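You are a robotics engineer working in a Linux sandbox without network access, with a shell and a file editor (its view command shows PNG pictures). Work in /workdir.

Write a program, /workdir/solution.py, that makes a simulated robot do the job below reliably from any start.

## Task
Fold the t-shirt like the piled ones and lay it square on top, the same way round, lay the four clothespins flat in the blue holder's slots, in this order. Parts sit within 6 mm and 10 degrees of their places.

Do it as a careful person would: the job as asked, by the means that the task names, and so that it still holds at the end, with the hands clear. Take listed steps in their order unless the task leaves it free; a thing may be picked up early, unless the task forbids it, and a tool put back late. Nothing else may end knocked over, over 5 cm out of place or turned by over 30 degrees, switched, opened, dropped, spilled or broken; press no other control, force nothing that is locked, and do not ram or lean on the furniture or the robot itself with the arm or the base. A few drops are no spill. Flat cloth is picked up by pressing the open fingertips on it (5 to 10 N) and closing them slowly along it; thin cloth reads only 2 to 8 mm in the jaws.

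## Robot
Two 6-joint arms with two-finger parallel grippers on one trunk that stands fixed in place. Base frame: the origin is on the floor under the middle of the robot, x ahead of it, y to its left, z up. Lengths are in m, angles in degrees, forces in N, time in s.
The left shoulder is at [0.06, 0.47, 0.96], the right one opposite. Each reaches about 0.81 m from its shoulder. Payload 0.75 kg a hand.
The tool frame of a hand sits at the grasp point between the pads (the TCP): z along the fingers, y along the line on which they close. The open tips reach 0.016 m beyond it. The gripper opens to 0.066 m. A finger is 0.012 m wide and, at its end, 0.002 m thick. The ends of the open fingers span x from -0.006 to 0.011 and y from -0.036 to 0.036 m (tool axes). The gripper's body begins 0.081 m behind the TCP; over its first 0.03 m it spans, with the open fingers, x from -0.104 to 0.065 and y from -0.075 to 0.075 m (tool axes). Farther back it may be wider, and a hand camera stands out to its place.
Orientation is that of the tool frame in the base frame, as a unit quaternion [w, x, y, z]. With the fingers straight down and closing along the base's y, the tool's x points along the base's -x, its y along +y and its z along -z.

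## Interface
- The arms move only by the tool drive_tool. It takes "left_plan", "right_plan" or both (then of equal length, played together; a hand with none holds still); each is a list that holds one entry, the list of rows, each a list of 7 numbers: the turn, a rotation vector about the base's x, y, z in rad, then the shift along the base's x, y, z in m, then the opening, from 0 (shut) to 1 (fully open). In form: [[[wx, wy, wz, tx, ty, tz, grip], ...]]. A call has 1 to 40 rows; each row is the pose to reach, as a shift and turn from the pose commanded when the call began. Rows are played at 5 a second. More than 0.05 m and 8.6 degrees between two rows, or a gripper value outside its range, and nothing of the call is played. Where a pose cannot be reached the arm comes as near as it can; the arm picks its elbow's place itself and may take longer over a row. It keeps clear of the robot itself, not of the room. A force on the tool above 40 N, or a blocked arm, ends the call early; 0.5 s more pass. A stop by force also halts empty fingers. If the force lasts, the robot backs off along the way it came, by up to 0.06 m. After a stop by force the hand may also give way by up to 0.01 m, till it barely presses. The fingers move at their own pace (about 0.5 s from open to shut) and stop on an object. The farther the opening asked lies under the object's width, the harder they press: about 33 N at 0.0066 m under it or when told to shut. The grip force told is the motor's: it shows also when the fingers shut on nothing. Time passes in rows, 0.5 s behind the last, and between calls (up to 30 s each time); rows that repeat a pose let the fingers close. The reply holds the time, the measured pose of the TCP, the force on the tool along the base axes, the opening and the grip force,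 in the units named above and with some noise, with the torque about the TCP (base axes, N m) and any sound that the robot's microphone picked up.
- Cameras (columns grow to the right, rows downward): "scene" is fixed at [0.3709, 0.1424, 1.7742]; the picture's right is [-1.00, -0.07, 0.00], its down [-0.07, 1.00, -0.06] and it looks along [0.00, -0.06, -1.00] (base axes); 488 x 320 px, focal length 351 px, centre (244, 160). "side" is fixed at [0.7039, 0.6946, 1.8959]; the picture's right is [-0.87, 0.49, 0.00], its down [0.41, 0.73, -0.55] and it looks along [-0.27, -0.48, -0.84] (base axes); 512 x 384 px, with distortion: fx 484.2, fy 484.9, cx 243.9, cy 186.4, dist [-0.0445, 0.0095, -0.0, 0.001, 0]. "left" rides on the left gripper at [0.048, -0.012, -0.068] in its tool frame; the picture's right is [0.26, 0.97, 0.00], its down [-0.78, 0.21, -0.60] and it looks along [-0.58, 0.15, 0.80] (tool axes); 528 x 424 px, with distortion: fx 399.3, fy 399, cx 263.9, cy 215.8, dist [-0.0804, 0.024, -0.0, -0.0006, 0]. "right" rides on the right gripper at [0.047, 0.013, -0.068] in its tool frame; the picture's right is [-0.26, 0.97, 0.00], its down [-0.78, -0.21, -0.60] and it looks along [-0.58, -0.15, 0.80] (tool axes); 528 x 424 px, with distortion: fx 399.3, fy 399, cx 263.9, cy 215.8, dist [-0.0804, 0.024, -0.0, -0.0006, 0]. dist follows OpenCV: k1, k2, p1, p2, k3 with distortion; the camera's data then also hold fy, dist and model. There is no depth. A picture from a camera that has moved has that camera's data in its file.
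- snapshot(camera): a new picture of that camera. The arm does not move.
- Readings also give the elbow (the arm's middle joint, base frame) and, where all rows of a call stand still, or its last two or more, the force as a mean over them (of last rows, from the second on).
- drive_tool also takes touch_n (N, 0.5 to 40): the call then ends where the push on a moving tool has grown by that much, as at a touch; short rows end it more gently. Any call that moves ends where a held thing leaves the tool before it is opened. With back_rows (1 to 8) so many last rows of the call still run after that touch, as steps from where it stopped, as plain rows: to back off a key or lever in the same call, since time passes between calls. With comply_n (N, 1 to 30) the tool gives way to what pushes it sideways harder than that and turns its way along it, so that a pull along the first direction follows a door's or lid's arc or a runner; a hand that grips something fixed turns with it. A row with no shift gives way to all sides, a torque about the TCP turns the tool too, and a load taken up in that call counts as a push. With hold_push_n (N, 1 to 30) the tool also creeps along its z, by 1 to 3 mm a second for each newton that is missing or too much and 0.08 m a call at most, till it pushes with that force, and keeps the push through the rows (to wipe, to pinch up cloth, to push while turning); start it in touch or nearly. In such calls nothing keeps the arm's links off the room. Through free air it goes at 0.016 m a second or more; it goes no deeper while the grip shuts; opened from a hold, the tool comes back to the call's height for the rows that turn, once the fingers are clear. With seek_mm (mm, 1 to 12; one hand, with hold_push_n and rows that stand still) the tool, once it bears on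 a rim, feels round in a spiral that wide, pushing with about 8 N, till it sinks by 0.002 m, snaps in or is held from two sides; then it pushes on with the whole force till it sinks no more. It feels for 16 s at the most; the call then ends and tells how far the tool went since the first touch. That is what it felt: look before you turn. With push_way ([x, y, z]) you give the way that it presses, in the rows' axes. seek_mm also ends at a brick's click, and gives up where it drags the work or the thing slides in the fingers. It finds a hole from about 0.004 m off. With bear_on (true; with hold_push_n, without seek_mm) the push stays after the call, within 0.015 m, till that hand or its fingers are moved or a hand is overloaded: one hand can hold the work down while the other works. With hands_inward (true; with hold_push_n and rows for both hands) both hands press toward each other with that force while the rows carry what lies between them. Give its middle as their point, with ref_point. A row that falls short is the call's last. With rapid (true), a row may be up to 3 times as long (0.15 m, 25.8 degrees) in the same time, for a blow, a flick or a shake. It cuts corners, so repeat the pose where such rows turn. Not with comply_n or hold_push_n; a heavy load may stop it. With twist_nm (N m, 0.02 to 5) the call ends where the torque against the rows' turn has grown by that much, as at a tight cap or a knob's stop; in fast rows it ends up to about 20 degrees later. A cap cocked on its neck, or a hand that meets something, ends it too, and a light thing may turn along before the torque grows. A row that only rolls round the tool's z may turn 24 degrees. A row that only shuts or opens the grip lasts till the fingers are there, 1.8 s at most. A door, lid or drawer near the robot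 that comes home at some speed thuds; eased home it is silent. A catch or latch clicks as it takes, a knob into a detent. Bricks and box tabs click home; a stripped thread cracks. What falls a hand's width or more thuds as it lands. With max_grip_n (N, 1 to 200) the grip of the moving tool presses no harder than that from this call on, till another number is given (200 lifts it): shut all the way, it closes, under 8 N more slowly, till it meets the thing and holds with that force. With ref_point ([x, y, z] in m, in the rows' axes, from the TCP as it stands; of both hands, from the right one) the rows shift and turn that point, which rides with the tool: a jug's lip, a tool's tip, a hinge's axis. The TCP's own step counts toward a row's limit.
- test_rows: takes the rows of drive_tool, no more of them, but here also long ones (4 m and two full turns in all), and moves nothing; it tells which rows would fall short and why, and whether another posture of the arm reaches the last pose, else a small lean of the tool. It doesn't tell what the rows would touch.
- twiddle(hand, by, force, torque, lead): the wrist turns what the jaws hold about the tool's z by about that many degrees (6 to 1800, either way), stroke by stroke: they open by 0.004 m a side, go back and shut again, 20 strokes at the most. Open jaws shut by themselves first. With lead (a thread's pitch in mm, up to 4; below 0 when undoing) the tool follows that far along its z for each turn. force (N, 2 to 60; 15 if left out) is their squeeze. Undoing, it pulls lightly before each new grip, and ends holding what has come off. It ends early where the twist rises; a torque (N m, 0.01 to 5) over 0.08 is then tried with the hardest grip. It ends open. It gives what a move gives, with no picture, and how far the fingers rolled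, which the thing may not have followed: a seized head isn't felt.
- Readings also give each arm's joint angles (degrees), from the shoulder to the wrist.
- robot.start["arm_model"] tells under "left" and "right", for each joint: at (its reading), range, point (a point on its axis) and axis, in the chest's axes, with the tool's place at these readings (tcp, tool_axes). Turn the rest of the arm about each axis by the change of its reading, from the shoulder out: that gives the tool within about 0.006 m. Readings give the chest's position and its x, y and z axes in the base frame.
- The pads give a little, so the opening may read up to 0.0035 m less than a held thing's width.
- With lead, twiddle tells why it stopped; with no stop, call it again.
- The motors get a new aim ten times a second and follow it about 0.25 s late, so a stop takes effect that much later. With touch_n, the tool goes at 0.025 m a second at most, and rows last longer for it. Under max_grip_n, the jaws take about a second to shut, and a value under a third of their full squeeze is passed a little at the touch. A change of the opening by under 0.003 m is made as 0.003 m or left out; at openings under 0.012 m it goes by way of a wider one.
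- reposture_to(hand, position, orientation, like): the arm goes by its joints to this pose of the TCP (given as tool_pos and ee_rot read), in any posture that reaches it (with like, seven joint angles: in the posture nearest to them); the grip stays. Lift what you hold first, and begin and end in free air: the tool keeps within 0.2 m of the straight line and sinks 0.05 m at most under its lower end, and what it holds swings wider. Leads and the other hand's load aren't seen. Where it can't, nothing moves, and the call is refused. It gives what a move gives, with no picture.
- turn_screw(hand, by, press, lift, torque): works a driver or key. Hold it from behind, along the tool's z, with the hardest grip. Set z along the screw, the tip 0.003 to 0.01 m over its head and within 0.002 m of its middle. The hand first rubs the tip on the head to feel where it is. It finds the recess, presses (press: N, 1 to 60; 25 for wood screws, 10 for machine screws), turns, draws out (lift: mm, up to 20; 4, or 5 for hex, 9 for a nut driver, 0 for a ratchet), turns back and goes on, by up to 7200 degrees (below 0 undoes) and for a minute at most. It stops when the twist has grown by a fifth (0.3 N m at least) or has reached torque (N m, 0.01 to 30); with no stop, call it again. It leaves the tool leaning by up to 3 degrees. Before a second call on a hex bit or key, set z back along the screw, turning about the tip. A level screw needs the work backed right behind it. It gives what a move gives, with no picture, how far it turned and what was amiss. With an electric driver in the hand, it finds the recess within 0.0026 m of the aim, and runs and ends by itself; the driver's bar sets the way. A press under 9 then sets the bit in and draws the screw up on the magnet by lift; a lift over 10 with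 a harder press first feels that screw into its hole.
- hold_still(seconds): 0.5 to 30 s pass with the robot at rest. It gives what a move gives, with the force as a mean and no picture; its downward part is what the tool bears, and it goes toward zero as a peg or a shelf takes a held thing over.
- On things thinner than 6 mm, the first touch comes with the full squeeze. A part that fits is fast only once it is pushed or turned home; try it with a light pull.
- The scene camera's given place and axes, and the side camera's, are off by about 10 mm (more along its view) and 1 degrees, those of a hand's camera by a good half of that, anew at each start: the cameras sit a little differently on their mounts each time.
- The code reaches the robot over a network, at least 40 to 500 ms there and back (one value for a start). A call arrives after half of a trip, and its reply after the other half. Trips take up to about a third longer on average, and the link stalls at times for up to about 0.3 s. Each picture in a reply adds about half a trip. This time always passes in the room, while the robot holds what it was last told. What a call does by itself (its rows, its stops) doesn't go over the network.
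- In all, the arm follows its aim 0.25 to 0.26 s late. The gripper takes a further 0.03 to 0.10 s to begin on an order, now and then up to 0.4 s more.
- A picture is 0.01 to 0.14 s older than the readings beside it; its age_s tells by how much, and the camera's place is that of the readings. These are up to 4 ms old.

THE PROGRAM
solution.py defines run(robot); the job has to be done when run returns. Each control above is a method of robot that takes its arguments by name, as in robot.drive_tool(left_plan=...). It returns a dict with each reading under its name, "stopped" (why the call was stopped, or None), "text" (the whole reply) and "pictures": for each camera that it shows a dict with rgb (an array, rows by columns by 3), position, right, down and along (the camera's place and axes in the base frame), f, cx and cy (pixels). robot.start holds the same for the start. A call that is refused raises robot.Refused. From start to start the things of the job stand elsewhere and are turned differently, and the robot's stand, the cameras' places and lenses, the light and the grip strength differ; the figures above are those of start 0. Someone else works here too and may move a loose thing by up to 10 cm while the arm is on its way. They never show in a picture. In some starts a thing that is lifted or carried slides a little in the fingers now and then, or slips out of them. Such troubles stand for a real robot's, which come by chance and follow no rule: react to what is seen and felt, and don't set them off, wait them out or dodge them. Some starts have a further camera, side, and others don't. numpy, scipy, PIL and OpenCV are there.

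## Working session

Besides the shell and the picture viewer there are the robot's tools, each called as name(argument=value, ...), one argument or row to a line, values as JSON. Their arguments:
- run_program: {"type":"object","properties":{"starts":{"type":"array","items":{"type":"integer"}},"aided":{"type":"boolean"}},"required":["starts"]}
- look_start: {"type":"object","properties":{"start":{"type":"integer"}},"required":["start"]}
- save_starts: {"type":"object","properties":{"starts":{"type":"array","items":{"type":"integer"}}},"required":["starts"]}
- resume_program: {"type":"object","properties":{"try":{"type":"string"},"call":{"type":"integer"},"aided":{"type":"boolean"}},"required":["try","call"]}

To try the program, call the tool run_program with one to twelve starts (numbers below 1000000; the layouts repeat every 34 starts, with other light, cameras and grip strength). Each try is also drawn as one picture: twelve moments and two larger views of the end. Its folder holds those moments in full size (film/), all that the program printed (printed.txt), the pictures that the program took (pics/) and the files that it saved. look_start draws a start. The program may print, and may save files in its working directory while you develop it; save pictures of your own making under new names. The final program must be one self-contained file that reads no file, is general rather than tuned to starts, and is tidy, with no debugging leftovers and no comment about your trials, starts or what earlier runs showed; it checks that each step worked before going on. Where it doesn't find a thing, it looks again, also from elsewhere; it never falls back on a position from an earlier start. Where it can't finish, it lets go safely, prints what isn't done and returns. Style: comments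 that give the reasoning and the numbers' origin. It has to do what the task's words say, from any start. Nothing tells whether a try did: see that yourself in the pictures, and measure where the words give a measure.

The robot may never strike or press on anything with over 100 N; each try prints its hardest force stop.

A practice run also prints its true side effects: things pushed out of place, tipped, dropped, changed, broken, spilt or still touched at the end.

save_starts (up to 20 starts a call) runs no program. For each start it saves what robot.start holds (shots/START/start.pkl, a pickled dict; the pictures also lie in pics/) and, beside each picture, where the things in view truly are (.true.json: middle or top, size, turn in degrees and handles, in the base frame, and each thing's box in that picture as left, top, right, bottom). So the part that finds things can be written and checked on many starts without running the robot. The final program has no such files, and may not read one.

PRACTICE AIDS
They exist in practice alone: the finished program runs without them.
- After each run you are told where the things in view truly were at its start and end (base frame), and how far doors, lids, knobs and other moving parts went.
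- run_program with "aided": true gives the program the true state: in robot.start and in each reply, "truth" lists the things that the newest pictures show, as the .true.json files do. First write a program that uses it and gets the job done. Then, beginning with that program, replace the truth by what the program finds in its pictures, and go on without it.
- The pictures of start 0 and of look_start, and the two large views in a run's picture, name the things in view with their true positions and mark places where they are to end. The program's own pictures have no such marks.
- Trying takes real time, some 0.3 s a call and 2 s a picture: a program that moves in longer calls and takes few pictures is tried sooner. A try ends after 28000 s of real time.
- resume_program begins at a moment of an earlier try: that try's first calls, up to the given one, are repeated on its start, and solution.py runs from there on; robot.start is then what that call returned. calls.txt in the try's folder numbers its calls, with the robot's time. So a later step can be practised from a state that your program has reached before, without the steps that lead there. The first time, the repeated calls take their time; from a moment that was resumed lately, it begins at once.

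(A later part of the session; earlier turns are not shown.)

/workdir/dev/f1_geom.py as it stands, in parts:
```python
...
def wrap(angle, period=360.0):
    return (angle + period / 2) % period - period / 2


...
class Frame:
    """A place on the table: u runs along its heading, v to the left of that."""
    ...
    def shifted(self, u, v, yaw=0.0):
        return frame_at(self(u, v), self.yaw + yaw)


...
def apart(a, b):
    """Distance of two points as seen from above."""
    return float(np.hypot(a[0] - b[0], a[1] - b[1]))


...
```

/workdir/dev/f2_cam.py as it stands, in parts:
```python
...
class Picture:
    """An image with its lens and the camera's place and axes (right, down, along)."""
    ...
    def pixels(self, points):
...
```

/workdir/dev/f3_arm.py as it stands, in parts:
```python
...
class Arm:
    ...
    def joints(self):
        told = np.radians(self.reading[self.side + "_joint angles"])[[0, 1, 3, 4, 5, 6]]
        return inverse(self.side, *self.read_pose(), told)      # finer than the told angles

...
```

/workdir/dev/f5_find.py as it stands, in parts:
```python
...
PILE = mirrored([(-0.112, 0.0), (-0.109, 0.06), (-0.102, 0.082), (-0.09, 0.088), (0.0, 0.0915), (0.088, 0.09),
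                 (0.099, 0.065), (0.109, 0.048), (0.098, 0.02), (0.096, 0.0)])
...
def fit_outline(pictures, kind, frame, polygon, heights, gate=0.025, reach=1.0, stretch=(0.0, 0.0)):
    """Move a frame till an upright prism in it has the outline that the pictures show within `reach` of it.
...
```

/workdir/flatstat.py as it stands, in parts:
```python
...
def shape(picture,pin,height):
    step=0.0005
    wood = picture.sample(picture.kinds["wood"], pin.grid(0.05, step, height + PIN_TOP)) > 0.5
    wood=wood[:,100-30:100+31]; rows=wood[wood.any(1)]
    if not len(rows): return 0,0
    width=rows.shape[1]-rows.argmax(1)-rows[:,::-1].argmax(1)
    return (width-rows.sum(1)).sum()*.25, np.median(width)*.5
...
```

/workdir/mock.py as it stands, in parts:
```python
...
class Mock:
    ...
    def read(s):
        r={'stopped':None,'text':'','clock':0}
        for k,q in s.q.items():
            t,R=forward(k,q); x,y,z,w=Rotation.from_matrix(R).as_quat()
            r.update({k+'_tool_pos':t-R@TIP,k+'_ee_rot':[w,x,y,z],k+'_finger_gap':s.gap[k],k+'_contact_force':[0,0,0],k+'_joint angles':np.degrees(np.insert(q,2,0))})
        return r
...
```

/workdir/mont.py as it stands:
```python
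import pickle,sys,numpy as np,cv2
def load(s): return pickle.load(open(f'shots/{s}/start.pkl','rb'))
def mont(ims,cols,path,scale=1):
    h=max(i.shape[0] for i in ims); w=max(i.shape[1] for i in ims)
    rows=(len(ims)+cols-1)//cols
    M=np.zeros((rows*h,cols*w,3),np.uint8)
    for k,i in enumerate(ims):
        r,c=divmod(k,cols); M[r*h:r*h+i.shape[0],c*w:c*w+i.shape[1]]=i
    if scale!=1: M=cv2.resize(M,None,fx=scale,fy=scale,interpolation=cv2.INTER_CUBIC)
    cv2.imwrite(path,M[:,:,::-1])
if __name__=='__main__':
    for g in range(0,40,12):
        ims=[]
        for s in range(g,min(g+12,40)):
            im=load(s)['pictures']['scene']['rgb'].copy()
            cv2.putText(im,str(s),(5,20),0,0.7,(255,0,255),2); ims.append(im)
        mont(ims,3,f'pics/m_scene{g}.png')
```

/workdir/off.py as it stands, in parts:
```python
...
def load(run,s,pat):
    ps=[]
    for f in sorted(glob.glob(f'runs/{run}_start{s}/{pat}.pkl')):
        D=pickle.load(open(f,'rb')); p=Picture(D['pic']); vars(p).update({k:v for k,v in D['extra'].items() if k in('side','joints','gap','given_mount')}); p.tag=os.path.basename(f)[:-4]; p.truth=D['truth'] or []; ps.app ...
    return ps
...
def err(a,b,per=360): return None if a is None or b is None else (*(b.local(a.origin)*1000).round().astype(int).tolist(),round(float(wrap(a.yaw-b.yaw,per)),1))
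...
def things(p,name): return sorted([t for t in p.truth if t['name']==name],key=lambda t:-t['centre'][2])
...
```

```bash
cd /workdir && python3 hemstat.py 042; python3 ev.py 042 F0 3 8 12 17 20 2 7 14 19 30 43 87; grep -n "force\|Force" runs/042_start14/log.txt | head -3 | cut -c1-200; grep -h "  slot" runs/042_start{87,43}/log.txt | cut -c1-130; PILE=1 H=0.19 W=0.16 RES=0.001 Z=0.05 C=6 python3 rect.py 042 F0 3 8 12 17 20 43 2 7 14 19 30 87
```

```text
042 12  220.0  223.0  233.0   15.5   14.9    5.3    4.3  255.0  267.0   83.1   85.8   34.6   33.2  210.0  215.0    8.3    7.6
042 14  233.0  238.0  247.0   16.9   15.1    4.6    3.8  257.0  266.0   83.1   84.5   33.6   31.5  212.0  206.0    8.0    8.8
042 17  221.0  227.0  233.0   16.2   10.9    3.9    4.6  253.0  265.0   82.5   83.3   34.4   32.4  197.0  211.0    8.5    8.3
042 19  222.0  226.0  235.0   16.5   20.2    5.2    4.2  255.0  269.0   85.1   86.7   35.2   33.4  191.0  190.0    7.5    7.0
042 2  222.0  229.0  234.0   16.0   13.0    3.1    4.3  258.0  269.0   87.4   85.4   35.3   32.2  227.0  206.0    8.2    8.2
042 20  235.0  238.0  250.0   13.2    7.9    3.9    3.1  264.0  265.0   80.5   83.4   37.4   33.7  210.0  212.0    8.7    8.4
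042 3  217.0  225.0  228.0   14.7   16.1    4.9    4.9  256.0  266.0   81.0   82.2   34.6   33.0  218.0  192.0    6.5    8.0
042 30  229.0  233.0  243.0   15.4   11.7    4.3    2.9  265.0  267.0   83.3   82.9   34.5   30.9  214.0  211.0    7.0    7.5
042 43  224.0  226.0  236.0   16.9   12.0    2.7    3.0  264.0  265.0   59.5   57.1   34.5   33.8  237.0  213.0    6.8    8.0
042 7  231.0  237.0  244.0    8.6    5.7    4.8    2.9  262.0  269.0   83.1   88.8   33.8   33.1  193.0  217.0    9.0    8.0
042 8  231.0  237.0  245.0   15.5   12.0    3.4    3.2  261.0  267.0   82.9   81.9   34.1   36.0  194.0  217.0    6.1    8.8
042 87  221.0  229.0  234.0   14.8   15.3    4.2    4.2  262.0  270.0   63.0   63.6   34.2   34.2  234.0  208.0    4.9    7.6
        len    T0    T1  biteL biteR  gapL  gapR napeTop napeDn shortL shortR  zL  zR c0 c1 BgapL BgapR
corr     1.00   0.94   1.00  -0.34  -0.57  -0.16  -0.79   0.56  -0.19   0.17   0.21   0.15   0.02  -0.29   0.48   0.30   0.51
mean    225.5  230.7  238.5   15.0   12.9    4.2    3.8  259.3  267.1   79.5   80.5   34.7   33.1  211.4  208.2    7.5    8.0
sd        5.7    5.4    6.6    2.2    3.7    0.8    0.7    4.0    1.7    8.4    9.3    0.9    1.3   15.1    8.5    1.2    0.5
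     3 near L(-123   95) R(-115  -92) far L(  83   95) R(  90  -83) neck(  69   13) hem   81 | seen far   97 left  102 right  -94 | top  77 len 216
     8 near L(-106   95) R( -97  -91) far L(  94   92) R(  95  -74) neck(  91   17) hem   78 | seen far  118 left  107 right  -96 | top  78 len 220
    12 near L(-106   96) R(-111  -93) far L(  94   95) R(  94  -98) neck(  88   -3) hem   91 | seen far  117 left   98 right -102 | top  74 len 225
    17 near L(-108   92) R( -99  -94) far L(  85   88) R( 101  -78) neck(  83    7) hem   78 | seen far  113 left   99 right -107 | top  84 len 216
    20 near L( -88   89) R( -85  -91) far L(  91  105) R( 117  -72) neck( 110    5) hem   80 | seen far  129 left  108 right  -97 | top  82 len 215
     2 near L(-108   96) R( -95  -89) far L(  87  100) R(  77  -78) neck(  85   19) hem   81 | seen far  109 left  103 right  -92 | top  78 len 210
     7 near L(-128   91) R(-117  -98) far L(  67   97) R(  75  -85) neck(  75    9) hem   59 | seen far  100 left   97 right -105 | top  71 len 222
    14 near L( -95   87) R( -91  -97) far L(  71   82) R(  91  -79) neck(  89   -4) hem   67 | seen far  115 left   98 right  -97 | top  82 len 208
    19 near L(-101  101) R( -94  -82) far L(  97   96) R(  89  -95) neck(  83    5) hem   87 | seen far  107 left  108 right -100 | top  82 len 205
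    30 near L(-104  103) R(-103  -85) far L(  81   90) R(  75  -84) neck(  86   12) hem   64 | seen far  108 left  105 right  -90 | top  82 len 212
    43 near L(-100   96) R(-103  -77) far L( 106   67) R(  77  -87) neck(  72   -8) hem   64 | seen far  107 left   98 right  -92 | top  83 len 208
    87 near L( -85   77) R( -83 -100) far L(  80   87) R(  91  -90) neck(  90   -3) hem   49 | seen far  108 left   91 right -113 | top  84 len 193
  mean near L(-104   93) R( -99  -91) far L(  86   91) R(  89  -83) neck(  85    6) hem   73 | seen far  111 left  101 right  -99 | top  80
    sd near L(  12    7) R(  10    6) far L(  11    9) R(  12    8) neck(  10    8) hem   12 | seen far    8 left    5 right    7 | top   4
  slot [218.   15.2] ('tilt', 0, 'z', 14) seen (0.3, -0.4, 0.3) own (0.3, -0.4, 0.3) true (1.1, -0.6, 0.0)
  slot [251.2  15. ] ('tilt', 0, 'z', 14) seen (1.1, -1.9, -0.3) own (1.1, -1.9, -0.3) true (1.5, -1.8, -0.0)
  slot [228.7  15. ] ('tilt', 0, 'z', 14) seen (-0.4, -1.6, -1.0) own (-0.4, -1.6, -1.0) true (0.9, -2.0, -1.0)
  slot [207.7  15. ] ('tilt', 0, 'z', 14) seen (-2.0, -0.8, -0.7) own (-2.0, -0.8, -0.7) true (-2.0, 0.5, -1.0)
  slot [241.2  15.5] ('tilt', 0, 'z', 14) seen (0.2, 0.1, 0.3) own (0.2, 0.1, 0.3) true (-0.2, -1.0, 0.0)
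  slot [239.   15.5] ('tilt', 0, 'z', 14) seen (0.3, -2.0, 0.0) own (0.3, -2.0, 0.0) true (0.2, -2.0, -1.0)
  slot [235.2  15. ] ('tilt', 0, 'z', 14) seen (-0.9, -0.7, -1.4) own (-0.9, -0.7, -1.4) true (-1.3, -1.0, -1.0)
  slot [242.8  15.5] ('tilt', 0, 'z', 14) seen (1.7, 1.5, -0.7) own (1.7, 1.5, -0.7) true (1.2, 1.0, -1.0)
```

View /workdir/pics/a.png

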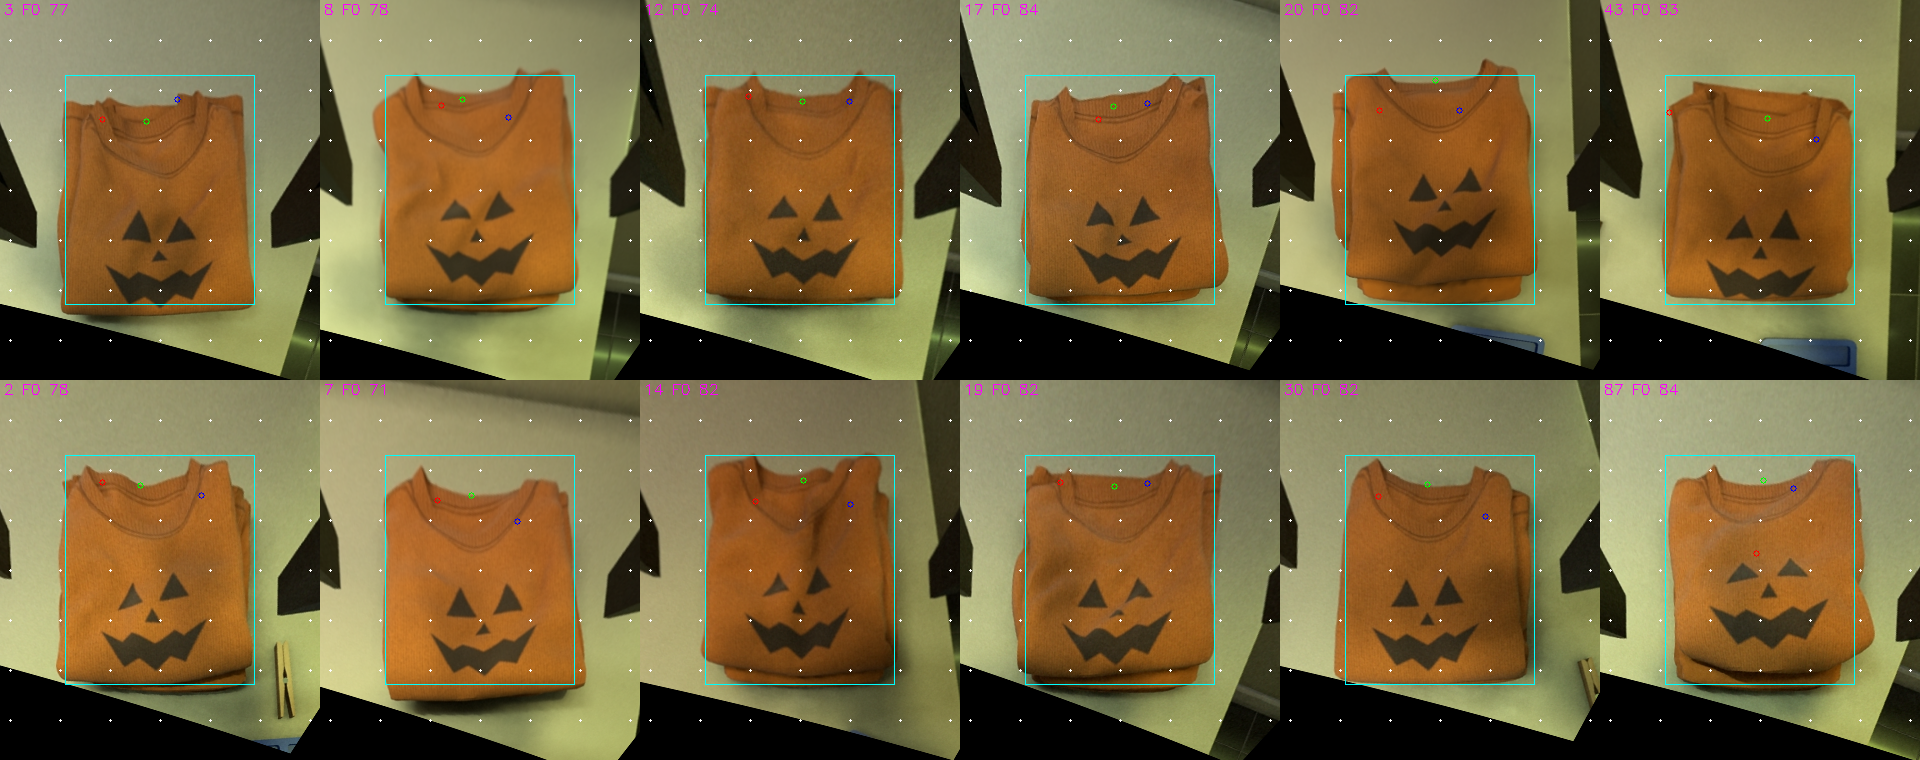

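```bash
cd /workdir && for r in 041 042; do sed -n '/== H/,/== B/p' runs/${r}_start87/log.txt | grep -v "pic\|SHORT" | cut -c1-190; done; grep -n "SHORT.*[Ff]orce\|SHORT.*stop" runs/042_start14/log.txt | cut -c1-200; grep -i "force\|stop" runs/042_start14/calls.txt | head -5 | cut -c1-250; python3 ev.py 042 E0 3 8 12 17 20 2 7 14 19 30 43 87
```

```text
== H
  edge -4.0
  edge -2.5
pinch True t=439.9 l tip=[ 9.6 -3.5  7.6] z=[ 0.17 -0.57 -0.8 ] q=[  24.   28.  130.   95.   28. -149.] F=[-3.8  1.7  9.4] gap=0.003 
pinch True t=439.9 r tip=[11.9  3.2  8.2] z=[ 0.11  0.59 -0.8 ] q=[ 56.  54.  70.  32.  24. -66.] F=[-2.7 -4.5  7.1] gap=0.0027 
>> Htop [(10, -34, 260), (11, 34, 258), (169, -49, 14), (158, 62, 20), (261, 17, 2)] 0.34 263
top t=444.8 l tip=[  0.5  77.  244.8] z=[ 0.02 -0.57 -0.82] q=[ 28. -15. 125.  34.  57. -75.] F=[ 0.9  0.7 -2. ] gap=0.0027 
top t=444.8 r tip=[  0.7 -76.1 245.9] z=[-0.02  0.57 -0.82] q=[ 62.  28.  68.  18.  53. -40.] F=[2.5 6.8 0.2] gap=0.0027 
  fit (-10.0, 18.7, 2.0) [449. 186.] 0.3 [0.546 0.182] 3.6
>> Hdown [(233, -53, 55), (235, 44, 38), (176, -66, 11), (169, 47, 16), (269, -1, 2)] 0.27 58
down t=452.2 l tip=[205.6  74.2  32.9] z=[ 0.03 -0.57 -0.82] q=[  14.   36.  100.   49.   45. -108.] F=[-4.3  1.   1.7] gap=0.0027 
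down t=452.2 r tip=[202.3 -75.8  35.4] z=[ 0.24  0.68 -0.69] q=[ 50.  64.  49.  33.  26. -68.] F=[1.  0.2 1.3] gap=0.0027 
== T
  fit (8.3, -6.5, 4.1) [219. 180.] 0.6 [0.452 0.169] 7.7
  fit (-5.2, -11.0, -9.7) [223. 181.] 0.6 [0.48  0.164] 157.3
== M
  fit (-0.9, 0.2, 0.0) [221. 183.] 0.74 [ 0.689 -0.169] 23.3
  fit (11.2, 0.2, 1.6) [221. 183.] 0.82 [ 0.599 -0.08 ] 24.9
== Y
  fit (-0.9, -0.0, -2.2) [449. 183.] 0.31 [0.389 0.202] 155.1
   length 211
pinch True t=561.3 l tip=[67.2 -0.8  7.4] z=[-0.02 -0.61 -0.79] q=[  15.   41.   99.   53.   47. -136.] F=[-3.8  2.4  7.9] gap=0.0046 
pinch True t=561.3 r tip=[58.1  8.9 13.2] z=[ 0.46  0.44 -0.77] q=[ 64.  62.  53. -29.  28.  18.] F=[-3.  -5.1  9.8] gap=0.0084 
>> Yhung [(-184, 40, 260), (-173, -60, 277), (-181, 43, 189), (-153, -68, 186), (-177, -16, 248)] 0.09 284
hung t=583.2 l tip=[-171.    65.1  254.5] z=[ 0.28 -0.51 -0.81] q=[58. 43. 40.  0. 61. -2.] F=[  6.1 -10.3   1.8] gap=0.0042 
hung t=583.2 r tip=[-162.1  -79.5  257.8] z=[-0.28  0.5  -0.82] q=[  18.   30.   63.   32.   93. -104.] F=[6.8 2.3 0.4] gap=0.008 
>> Ylaid [(-3, 51, 79), (6, -48, 91), (-32, 51, 56), (-13, -53, 56), (3, -6, 68)] 0.19 103
laid t=594.2 l tip=[ 7.5 75.9 73.7] z=[ 0.3  -0.51 -0.81] q=[ 40.  62.  40.  14.  45. -28.] F=[ 8.6 -7.2 -1.4] gap=0.0042 
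laid t=594.2 r tip=[ 16.2 -69.8  75.1] z=[ 0.17  0.57 -0.8 ] q=[  22.   61.   43.   31.   56. -106.] F=[-9.6 -1.6  1.7] gap=0.0076 
   out 4
== E
>> E [(81, 36, 57), (79, -41, 58), (-25, 56, 56), (-13, -51, 61), (81, -4, 56)] 0.26 81
  centre (-23.3, -0.2) pile (-49.1, 114.3, 1.7) believed (0.7, 2.8, -0.1) lower [(8.5, 1.6, -3.0)]
== B
== H
  edge -1.0
  edge -1.0
pinch True t=455.7 l tip=[14.8 -3.9  9.2] z=[ 0.21 -0.56 -0.8 ] q=[  25.   28.  131.  101.   26. -152.] F=[-3.6  1.  10.2] gap=0.0042 
pinch True t=455.7 r tip=[15.3  4.4  8.9] z=[ 0.09  0.59 -0.8 ] q=[ 55.  57.  64.  30.  28. -67.] F=[-4.1 -4.5  7. ] gap=0.0042 
>> Htop [(1, -25, 258), (-2, 26, 260), (173, -33, 17), (168, 62, 14), (262, 23, 2)] 0.33 265
top t=460.6 l tip=[  1.2  72.9 246.8] z=[ 0.01 -0.58 -0.82] q=[ 29. -16. 126.  34.  57. -75.] F=[ 3.4 -0.8  0.4] gap=0.0038 
top t=460.6 r tip=[  0.3 -71.8 245.1] z=[-0.01  0.58 -0.82] q=[ 63.  29.  68.  17.  52. -38.] F=[3.6 7.2 0.1] gap=0.0038 
  fit (-8.5, 25.7, 5.5) [449. 186.] 0.26 [0.541 0.189] 6.5
>> Hdown [(234, -43, 50), (208, 26, 47), (181, -52, 9), (181, 45, 8), (270, -1, 2)] 0.28 56
down t=469.4 l tip=[207.   71.4  34.2] z=[ 0.06 -0.57 -0.82] q=[  14.   35.  104.   51.   43. -109.] F=[-1.5 -0.7 -2.1] gap=0.0038 
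down t=469.4 r tip=[206.4 -70.9  34.2] z=[ 0.27  0.7  -0.66] q=[ 50.  65.  48.  33.  23. -69.] F=[-4.8 -5.7  2.4] gap=0.0038 
== T
  fit (3.7, 1.6, 0.5) [229. 182.] 0.55 [0.442 0.179] 7.0
  fit (-18.3, -18.9, -29.8) [230. 191.] 0.6 [0.494 0.169] 137.2
  fit (-3.0, -1.6, 1.4) [234. 183.] 0.6 [0.476 0.156] 168.4
== M
  fit (-0.3, 0.7, 0.2) [221. 183.] 0.9 [ 0.688 -0.171] 22.7
  fit (10.5, 0.7, 1.5) [221. 183.] 0.87 [ 0.599 -0.086] 24.2
== Y
  fit (3.7, -3.1, -2.9) [449. 181.] 0.3 [0.375 0.179] 165.5
   length 221
pinch True t=593.6 l tip=[69.5 -0.4 10.6] z=[ 0.1  -0.61 -0.78] q=[  18.   37.  109.   67.   37. -140.] F=[-2.8  0.6  8.4] gap=0.0049 
pinch True t=593.6 r tip=[62.2  6.8 14. ] z=[ 0.38  0.49 -0.78] q=[ 60.  57.  62. -14.  21.  -6.] F=[-1.4 -0.7  6. ] gap=0.0076 
>> Yhung [(-148, 23, 190), (-161, -46, 272), (-165, 42, 195), (-156, -38, 161), (-176, -10, 254)] 0.12 274
hung t=616.8 l tip=[-170.5   66.6  254.5] z=[ 0.28 -0.51 -0.81] q=[58. 44. 40.  0. 61. -2.] F=[  6.4 -10.4   1.6] gap=0.0042 
hung t=616.8 r tip=[-162.6  -81.1  258.5] z=[-0.27  0.5  -0.82] q=[  17.   29.   64.   32.   92. -104.] F=[6.6 1.7 0.3] gap=0.0068 
>> Ylaid [(0, 5, 59), (32, -36, 90), (-9, 51, 61), (-32, -24, 69), (14, 2, 73)] 0.19 92
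laid t=630.4 l tip=[16.4 78.3 75.9] z=[ 0.32 -0.53 -0.79] q=[ 40.  62.  41.  15.  43. -29.] F=[-7.3  6.   2.4] gap=0.0042 
laid t=630.4 r tip=[ 28.1 -69.8  77. ] z=[ 0.21  0.57 -0.79] q=[  22.   61.   42.   31.   54. -105.] F=[-9.5 -1.1  1.8] gap=0.0068 
   out 7
== E
>> E [(1, 6, 60), (73, -28, 48), (-10, 53, 60), (-33, -22, 71), (76, 2, 43)] 0.24 87
  centre (-29.8, -4.8) pile (-50.2, 112.4, 2.5) believed (0.8, 1.2, -0.8) lower [(8.9, 2.5, -3.0)]
== B
     3 near L(-128   98) R(-118  -92) far L(  82   92) R(  85  -78) neck(  63   18) hem   76 | seen far   91 left  102 right  -90 | top  81 len 214
     8 near L(-113   96) R(-102  -90) far L(  93   81) R(  82  -78) neck(  85   20) hem   73 | seen far  107 left  109 right  -92 | top  78 len 215
    12 near L(-109   98) R(-113  -92) far L(  93   93) R(  92  -92) neck(  88    1) hem   89 | seen far  113 left  100 right  -98 | top  75 len 224
    17 near L(-111   96) R(-103  -92) far L(  84   88) R(  96  -76) neck(  77    7) hem   74 | seen far  103 left   98 right -104 | top  83 len 210
    20 near L( -94   93) R( -87  -90) far L(  91  100) R( 113  -64) neck( 107   11) hem   79 | seen far  123 left  107 right  -94 | top  80 len 214
     2 near L(-114   96) R(-100  -91) far L(  82   98) R(  73  -80) neck(  79   14) hem   76 | seen far   98 left  102 right  -94 | top  79 len 206
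     7 near L(-129   92) R(-124 -100) far L(  72   90) R(  74  -85) neck(  72    7) hem   58 | seen far   93 left   98 right -103 | top  72 len 220
    14 near L(-100   88) R( -97  -96) far L(  69   75) R(  93  -68) neck(  84   -6) hem   61 | seen far  108 left   99 right  -98 | top  82 len 207
    19 near L(-114  104) R( -98  -83) far L(  95   87) R(  86  -89) neck(  73    9) hem   80 | seen far   98 left  108 right  -94 | top  82 len 204
    30 near L(-107  104) R(-104  -87) far L(  79   87) R(  72  -82) neck(  81    8) hem   61 | seen far  105 left  105 right  -89 | top  83 len 211
    43 near L(-103   96) R(-104  -78) far L( 105   68) R(  84  -78) neck(  71   -3) hem   61 | seen far  106 left   98 right  -89 | top  83 len 209
    87 near L( -90   85) R( -97  -97) far L(  69   88) R(  78  -84) neck(  76    2) hem   37 | seen far   99 left   92 right -105 | top  87 len 192
  mean near L(-109   95) R(-104  -91) far L(  84   87) R(  86  -80) neck(  80    7) hem   69 | seen far  104 left  102 right  -96 | top  80
    sd near L(  11    5) R(  10    6) far L(  11    9) R(  11    8) neck(  10    8) hem   13 | seen far    8 left    5 right    5 | top   4
```

```bash
cd /workdir && python3 - <<'EOF'
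exec(open('off.py').read())
rows=[]
for r in ('041','042'):
    ims=[]
    for tag in ('Y0','Yhung','Ylaid','E0'):
        f=f'runs/{r}_start87/{tag}.pkl'; D=pickle.load(open(f,'rb')); p=Picture(D['pic']); im=p.rgb
        if tag in('Yhung','Ylaid'):
            c=p.pixels(np.array([0.52,-0.03,0.86])).astype(int); h=90
            im=cv2.copyMakeBorder(im,h,h,h,h,0)[c[1]:c[1]+2*h,c[0]:c[0]+2*h]
        ims.append(cv2.resize(im,(int(424*im.shape[1]/im.shape[0]),424),interpolation=cv2.INTER_CUBIC))
    rows.append(np.hstack(ims))
cv2.imwrite('pics/a.png',np.vstack(rows)[...,::-1])
EOF
```

```text
(no output)
```

View /workdir/pics/a.png

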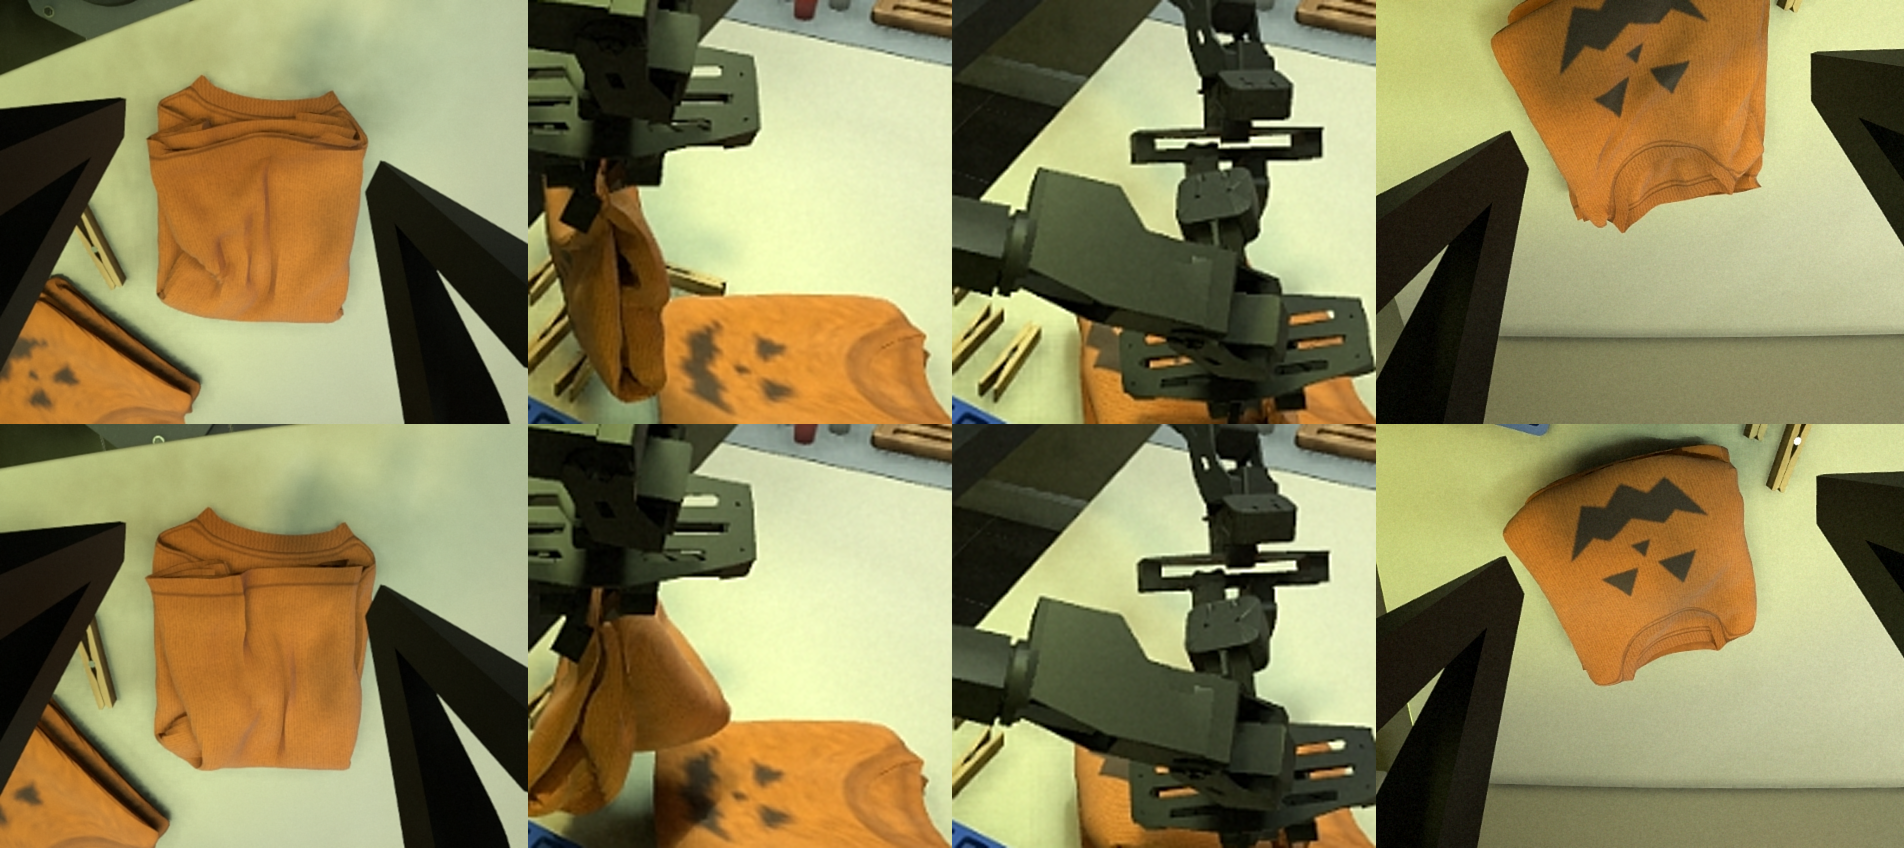

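```bash
cd /workdir && for r in 041 042; do for d in runs/${r}_start*; do echo ${d#runs/} $(grep -A1 ">> E" $d/log.txt | grep -o "pile ([^)]*)") '->' $(grep -A1 ">> F" $d/log.txt | grep centre | cut -c3-) $(sed -n '/== B/,/== F/p' $d/log.txt | grep -c fit); done; done; grep -n "SHORT" runs/042_start14/log.txt | cut -c1-170 | tail -20
```

```text
041_start43 pile (-16.4, 38.6, -1.1) -> centre (-50.0, 31.0) pile (3.4, -2.6, -3.1) believed (-6.3, 3.8, 1.1) lower [(9.0, 2.0, -3.0)] 2
041_start45 pile (-150.5, 80.6, 0.1) -> centre (-21.6, 0.9) pile (4.3, -4.8, -3.9) believed (-6.0, 6.1, 3.0) lower [(8.2, -0.4, -3.0)] 2
041_start58 pile (-2.8, 65.9, 0.1) -> centre (-21.9, 2.2) pile (5.7, -0.8, -0.9) believed (-5.7, 2.0, -0.5) lower [(10.2, 4.5, -3.0)] 2
041_start60 pile (-29.9, -2.9, 0.3) -> centre (-9.5, 8.0) pile (-29.9, -2.9, 0.3) believed (2.2, 0.5, -0.4) lower [(8.0, 2.8, -3.0)] 0
041_start63 pile (-29.1, 87.8, 0.4) -> centre (-13.2, 0.1) pile (-6.7, 2.1, -4.6) believed (3.1, 3.8, -7.5) lower [(11.4, 8.3, -3.0)] 2
041_start65 pile (-116.7, 94.4, -0.4) -> centre (-19.7, 9.7) pile (1.0, -2.5, 0.6) believed (-1.5, 9.7, -2.7) lower [(9.1, 3.7, -3.0)] 2
041_start67 pile (-88.5, 54.1, 2.2) -> centre (-26.2, 0.8) pile (-0.9, 2.3, -0.8) believed (-1.8, -0.1, -1.1) lower [(9.6, 2.8, -2.0)] 2
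041_start68 pile (-74.5, 8.8, 0.2) -> centre (-17.5, 7.8) pile (14.2, 1.4, -0.8) believed (0.7, 8.8, -2.9) lower [(6.3, 1.0, -3.0)] 2
041_start75 pile (-148.2, 141.8, -0.8) -> centre (-23.1, 0.0) pile (-6.4, -5.3, -0.8) believed (-4.7, 4.4, 1.3) lower [(12.6, 5.9, -2.0)] 2
041_start83 pile (-133.1, 32.0, -1.9) -> centre (-5.9, 3.2) pile (-16.3, 21.4, 8.1) believed (9.1, 3.9, 2.6) lower [(9.1, 3.7, -3.0)] 12
041_start87 pile (-49.1, 114.3, 1.7) -> centre (-18.2, -2.0) pile (-11.2, -7.6, -0.3) believed (2.2, 2.7, -3.9) lower [(9.2, 3.7, -3.0)] 2
041_start90 pile (-70.0, 135.8, 1.5) -> centre (-23.3, 9.2) pile (8.4, -7.2, -3.5) believed (-7.3, 3.6, -4.8) lower [(9.0, 1.3, -2.0)] 2
042_start12 pile (-58.4, 114.4, 2.6) -> centre (-17.1, 1.3) pile (-0.8, -3.0, 0.6) believed (-0.7, 2.9, -1.5) lower [(12.1, 9.9, -3.0)] 2
042_start14 pile (-114.8, 115.1, -0.0) -> centre (-14.3, 1.0) pile (-0.8, -6.5, -3.0) believed (-2.2, 1.0, 0.0) lower [(8.5, -2.8, -3.0)] 2
042_start17 pile (-49.5, 107.6, -0.7) -> centre (-19.3, 2.1) pile (-6.4, -1.8, -2.7) believed (0.8, 2.5, 0.5) lower [(10.7, 7.0, -2.0)] 2
042_start19 pile (-51.3, 116.8, 0.3) -> centre (-15.9, 8.6) pile (-3.2, -6.4, -0.7) believed (-3.1, 5.1, -4.2) lower [(8.2, 4.2, -3.0)] 2
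042_start2 pile (-94.4, 79.8, 1.2) -> centre (-17.9, 9.5) pile (3.8, -11.9, -1.8) believed (-6.3, 6.0, -1.7) lower [(9.1, -1.2, -2.0)] 2
042_start20 pile (-66.1, 123.1, -2.4) -> centre (-1.1, 3.0) pile (-3.0, 2.5, -3.4) believed (1.8, 4.5, -0.3) lower [(10.0, 1.3, -3.0)] 2
042_start3 pile (-28.3, 104.9, 0.5) -> centre (-30.8, 5.2) pile (12.0, -5.1, 0.5) believed (-11.8, 5.9, 0.7) lower [(10.6, 7.2, -3.0)] 2
042_start30 pile (-84.0, 33.3, 2.2) -> centre (-20.2, 8.8) pile (-0.3, -4.0, -0.8) believed (-3.7, 4.8, -0.9) lower [(9.9, 1.8, -3.0)] 2
042_start43 pile (-15.5, 39.3, -1.1) -> centre (-19.9, 2.7) pile (-3.5, 2.6, -1.1) believed (0.7, 3.3, -2.0) lower [(11.1, 2.6, -3.0)] 2
042_start7 pile (-150.8, 146.2, 0.6) -> centre (-30.8, 3.3) pile (17.4, 2.6, 2.6) believed (-18.2, 5.7, -1.9) lower [(14.0, 6.1, -3.0)] 2
042_start8 pile (-107.2, 135.1, 0.6) -> centre (-14.2, 6.3) pile (-0.0, -0.4, -0.4) believed (-4.6, 4.9, -0.6) lower [(11.4, 8.3, -3.0)] 2
042_start87 pile (-50.2, 112.4, 2.5) -> centre (-18.4, -9.0) pile (-7.5, 3.9, -1.5) believed (-2.9, -3.7, -0.1) lower [(9.8, 5.9, -3.0)] 2
1:{'PINS': False, 'HEM_SHORT': 0.077, 'SHIFT': 0.4}
74:   SHORT left 0.021 [0.643 0.258 0.84 ]  []
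80:   SHORT left 0.022 [0.652 0.158 0.84 ]  []
102:   SHORT left 0.079 [0.499 0.254 0.843]  ['rightan: row 7 (row 7: joint 6 at its end (1 is at the shoulder); short by 0.002 m and 3.0 degrees)']
103:   SHORT right 0.085 [0.525 0.102 0.844]  ['rightan: row 7 (row 7: joint 6 at its end (1 is at the shoulder); short by 0.002 m and 3.0 degrees)']
104:   SHORT right 0.024 [ 0.32 -0.49  1.02]  []
114:   SHORT right 0.048 [ 0.557 -0.054  0.781]  []
115:   SHORT right 0.076 [ 0.597 -0.08   0.84 ]  []
131:   SHORT left 0.026 [0.32 0.49 1.02]  []
143:   SHORT right 0.047 [ 0.668 -0.19   0.794]  []
144:   SHORT right 0.064 [ 0.659 -0.144  0.84 ]  []
```

View /workdir/runs/042_start43/film.png

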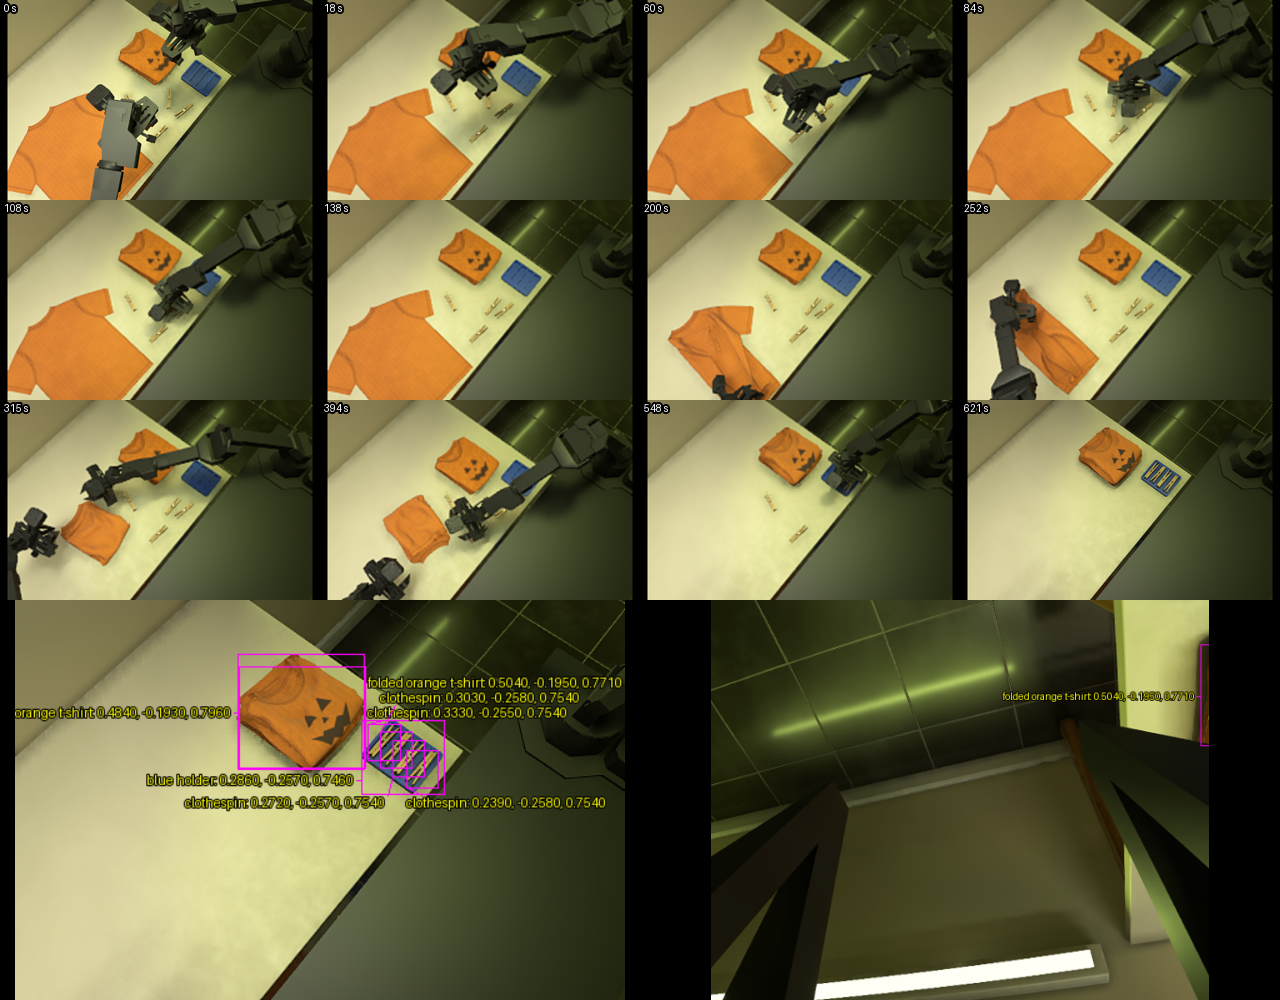

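```bash
cd /workdir && sed -n '/== B/,/== F/p' runs/041_start83/log.txt | cut -c1-150; sed -n '/== H/,$p' runs/042_start14/log.txt | cut -c1-170 | grep -v "pic "; head -3 runs/042_start14/calls.txt | cut -c1-200; cat runs/042_start14/printed.txt | head; python3 - <<'EOF'
import pickle,numpy as np
J=pickle.load(open('/workdir/runs/042_start14/joints.pkl','rb'))
print([(i,j['side'],j['F'],j['d'].round(3),j['opt']) for i,j in enumerate(J) if not j['ok'] or np.linalg.norm(j['F'])>22])
EOF
```

```text
== B
  pic B0 right
  pic B1 right
  fit (-3.0, 8.1, -4.5) [221. 183.] 0.31 [ 0.57  -0.034] -12.9
   SHORT right 0.035 [ 0.671 -0.125  0.794]  []
   SHORT right 0.058 [ 0.659 -0.091  0.84 ]  []
  pic B2 right
  pic B3 right
  fit (-26.8, 26.5, 10.8) [221. 183.] 0.28 [ 0.681 -0.068] -2.1
  fit (0.7, -32.2, -28.8) [221. 183.] 0.04 [ 0.61  -0.184] -41.8
  fit (41.1, 26.0, 13.7) [221. 183.] 0.33 [ 0.678 -0.068] 0.8
  fit (39.1, -30.0, 10.0) [221. 183.] 0.24 [ 0.68  -0.054] -2.9
  fit (-12.6, 46.2, 19.8) [221. 183.] 0.12 [ 0.683 -0.12 ] 6.9
  fit (-26.8, 26.5, 10.8) [221. 183.] 0.28 [ 0.681 -0.068] -2.1
  fit (-15.4, -30.5, 10.7) [221. 183.] 0.37 [ 0.695 -0.057] -2.3
  fit (20.7, -43.9, -50.2) [221. 183.] 0.06 [ 0.764 -0.231] -63.2
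  fit (-76.7, 31.2, 17.0) [221. 183.] 0.22 [ 0.701 -0.068] 4.1
  fit (-70.2, -27.4, 9.6) [221. 183.] 0.25 [ 0.71  -0.058] -3.4
  pic B4 right
  pic B5 right
  fit (0.6, -7.3, 6.9) [221. 183.] 0.33 [ 0.695 -0.065] 4.6
== F
== H
  edge 1.0
  edge 0.5
pinch True t=373.6 l tip=[16.9 -3.4 10. ] z=[ 0.18 -0.57 -0.8 ] q=[  25.   26.  133.  103.   26. -155.] F=[-2.6  0.7  8.6] gap=0.0046 
pinch True t=373.6 r tip=[15.1  5.   6.3] z=[ 0.1   0.59 -0.8 ] q=[ 56.  54.  71.  34.  28. -69.] F=[-3.6 -3.8  7.4] gap=0.0038 
>> Htop [(7, -29, 262), (16, 22, 257), (187, -39, 10), (149, 65, 25), (257, 24, 2)] 0.32 266
top t=378.1 l tip=[  0.9  76.3 244.9] z=[ 0.02 -0.57 -0.82] q=[ 27. -15. 126.  37.  56. -76.] F=[ 0.1 -0.1 -2. ] gap=0.0042 
top t=378.1 r tip=[  1.7 -74.3 244.9] z=[-0.01  0.57 -0.82] q=[ 60.  30.  66.  20.  58. -45.] F=[ 3.4  5.9 -0.4] gap=0.0038 
  fit (-10.3, 23.0, 7.3) [449. 186.] 0.25 [0.549 0.182] 9.4
>> Hdown [(212, -56, 42), (206, 68, 29), (189, -53, 6), (162, 53, 9), (266, 1, 2)] 0.28 53
down t=384.2 l tip=[182.9  78.4  33.6] z=[ 0.09 -0.57 -0.82] q=[  15.   31.  111.   59.   37. -112.] F=[-3.3  0.3  2.9] gap=0.0042 
down t=384.2 r tip=[181.5 -76.   31.5] z=[ 0.2   0.69 -0.7 ] q=[ 48.  64.  49.  37.  33. -78.] F=[1.1 1.1 1. ] gap=0.0038 
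   SHORT left 0.079 [0.499 0.254 0.843]  ['rightan: row 7 (row 7: joint 6 at its end (1 is at the shoulder); short by 0.002 m and 3.0 degrees)']
   SHORT right 0.085 [0.525 0.102 0.844]  ['rightan: row 7 (row 7: joint 6 at its end (1 is at the shoulder); short by 0.002 m and 3.0 degrees)']
   SHORT right 0.024 [ 0.32 -0.49  1.02]  []
== T
  fit (1.3, 1.0, 1.5) [238. 185.] 0.64 [0.448 0.167] 10.9
  fit (2.7, -6.2, 5.6) [247. 180.] 0.59 [0.455 0.161] 172.6
== M
  fit (0.1, -0.3, 0.1) [221. 183.] 0.76 [ 0.656 -0.185] -4.9
   SHORT right 0.048 [ 0.557 -0.054  0.781]  []
   SHORT right 0.076 [ 0.597 -0.08   0.84 ]  []
  fit (8.2, 5.2, -0.2) [221. 183.] 0.78 [ 0.551 -0.057] -5.1
== Y
  fit (10.0, -2.5, -2.0) [449. 179.] 0.35 [0.347 0.178] 170.6
   length 233
pinch True t=478.7 l tip=[78.1 -2.3 11.8] z=[ 0.15 -0.59 -0.79] q=[  18.   33.  116.   77.   32. -143.] F=[-3.5 -0.4  8.4] gap=0.008 
pinch True t=478.7 r tip=[76.1  6.  10.8] z=[ 0.33  0.53 -0.78] q=[ 58.  59.  61.  -1.  24. -24.] F=[-3.6 -4.1  6.6] gap=0.0088 
>> Yhung [(-178, 39, 279), (-161, -75, 265), (-171, 46, 234), (-151, -59, 220), (-178, -17, 246)] 0.08 287
hung t=497.5 l tip=[-171.8   65.4  260.1] z=[-0.02 -0.57 -0.82] q=[ 45.  21.  77.  29.  60. -55.] F=[-3.4  0.9 -1.7] gap=0.0073 
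hung t=497.5 r tip=[-161.7  -84.1  261.3] z=[ 0.02  0.58 -0.82] q=[ 35.   9.  94.  31.  62. -72.] F=[4.3 4.6 0.4] gap=0.0084 
>> Ylaid [(2, 49, 95), (17, -63, 78), (3, 55, 54), (-1, -48, 52), (-4, -6, 69)] 0.18 103
laid t=504.7 l tip=[ 9.2 76.1 76.2] z=[ 0.09 -0.6  -0.8 ] q=[ 34.  61.  41.  33.  55. -68.] F=[-2.3 -0.7  2.1] gap=0.0073 
laid t=504.7 r tip=[ 17.2 -72.1  75.3] z=[ 0.    0.57 -0.82] q=[ 24.  53.  57.  36.  63. -86.] F=[-6.6  0.3  1.3] gap=0.0084 
   SHORT left 0.026 [0.32 0.49 1.02]  []
   out 8
== E
>> E [(62, 45, 57), (59, -49, 54), (7, 59, 62), (0, -46, 59), (84, -6, 55)] 0.24 82
  centre (-20.1, 0.2) pile (-114.8, 115.1, -0.0) believed (0.2, 2.6, -0.1) lower [(9.1, -1.2, -2.0)]
== B
  fit (-2.5, -1.3, -0.2) [221. 183.] 0.58 [ 0.549 -0.058] -5.3
   SHORT right 0.047 [ 0.668 -0.19   0.794]  []
   SHORT right 0.064 [ 0.659 -0.144  0.84 ]  []
  fit (-6.8, 3.3, -2.7) [221. 183.] 0.54 [ 0.652 -0.19 ] -8.0
== F
>> F [(68, 45, 56), (66, -50, 54), (15, 61, 62), (4, -48, 57), (89, -4, 55)] 0.24 82
  centre (-14.3, 1.0) pile (-0.8, -6.5, -3.0) believed (-2.2, 1.0, 0.0) lower [(8.5, -2.8, -3.0)]
1 3.2 s drive_tool
2 6.7 s drive_tool
3 6.8 s snapshot
[(188, 'right', array([ 9. , -2.4, 20.3]), array([-0.107,  0.127, -0.   ]), {'hold_push_n': 20, 'push_way': [0, 0, -1]})]
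```

```bash
cd /workdir && cat > t3.py <<'EOF'
exec(open('off.py').read())
from multiprocessing import Pool
def one(d):
    cv2.setNumThreads(1); out=[]
    for a,b in (('B0','B1'),('B2','B3')):
        if not os.path.exists(f'{d}/{b}.pkl'): continue
        ps=[]
        for t in (a,b):
            D=pickle.load(open(f'{d}/{t}.pkl','rb')); p=Picture(D['pic']); p.hidden=D['extra']['hidden']; p.truth=D['truth'] or []; ps.append(p)
        T=things(ps[0],'folded orange t-shirt') or things(ps[1],'folded orange t-shirt')
        if not T: continue
        T=Frame(*T[0]['centre'][:2],wrap(T[0]['yaw']+90,180)); row=[]
        for hs in ([.048],[.03,.048],[.03,.055],[.02,.05]):
            f=fit_outline(ps,'cloth',T.shifted(.008,-.005,1),PILE,hs,gate=.04); row+=[*err(f,T),f.support*100]
        bad=max(fit_outline(ps,'cloth',T.shifted(u,v,1),PILE,[.03,.048],gate=.04).support*(apart(fit_outline(ps,'cloth',T.shifted(u,v,1),PILE,[.03,.048],gate=.04).origin,T.origin)>.03) for u,v in((.07,0),(0,.07),(-.07,0),(0,-.07)))
        out.append((d[5:]+a,row+[bad*100]))
    return out
R=[r for o in Pool(2).map(one,sorted(glob.glob('runs/04[12]*')+glob.glob('runs/038*'))) for r in o]
A=np.array([r[1] for r in R]); print(len(A))
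for n,f in (('mean',np.mean),('sd',np.std),('min',np.min),('max',np.max)): print('%5s'%n,' '.join('%6.1f'%x+(' |' if i%4==3 else '') for i,x in enumerate(f(A,0))))
for n,r in R:
    if min(r[3],r[7])<40: print(n,' '.join('%5.0f'%x+(' |' if i%4==3 else '') for i,x in enumerate(r)))
EOF
python3 t3.py
```

```text
70
 mean   -4.7    4.0   -1.9   53.2 |   -3.1    4.1   -1.8   62.1 |   -5.4    3.6   -1.8   69.4 |   -2.9    4.1   -1.8   70.0 |    6.8
   sd    5.0    3.5    2.5   10.8 |    5.4    3.6    2.7   11.7 |    6.7    3.8    2.8   11.5 |    6.1    3.7    2.9   12.7 |   11.5
  min  -23.0   -5.0   -7.5   26.4 |  -23.0   -4.0   -7.3   34.8 |  -31.0   -5.0   -7.8   40.0 |  -25.0   -4.0   -7.5   35.6 |    0.0
  max    3.0   15.0    4.5   74.0 |    4.0   15.0    5.1   90.8 |    3.0   13.0    4.8   98.8 |    5.0   14.0    4.7  103.6 |   39.2
038_start75B0   -23     7    -2    37 |   -23     6    -1    41 |   -31     5    -1    40 |   -25     5    -1    42 |    25
038_start87B0    -6    14    -8    38 |    -6    14    -7    42 |   -11    13    -5    55 |    -7    13    -6    51 |    14
038_start87B2    -3    15    -6    26 |    -3    15    -6    35 |    -6    13    -4    43 |    -3    14    -5    40 |    19
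041_start65B2    -1     9    -2    29 |     0    11    -5    55 |    -6     9    -5    69 |    -1    10    -5    62 |     0
041_start68B2     1     9    -3    32 |     3     9    -4    52 |     0     8    -2    74 |     4     8    -3    68 |     0
041_start83B0    -3     8    -2    38 |     0     9    -2    40 |    -1    13    -5    41 |     2    14    -4    36 |     0
041_start83B2    -2     3    -0    32 |     2     3    -0    52 |     1     4    -0    70 |     4     4    -0    62 |     0
042_start12B2    -1     3    -2    39 |     2     0    -0    37 |     2    -2     1    64 |     4    -2     1    42 |     0
042_start20B0     0     7     0    38 |     1     7     1    47 |     1     9     1    63 |     2     8     1    56 |     0
```

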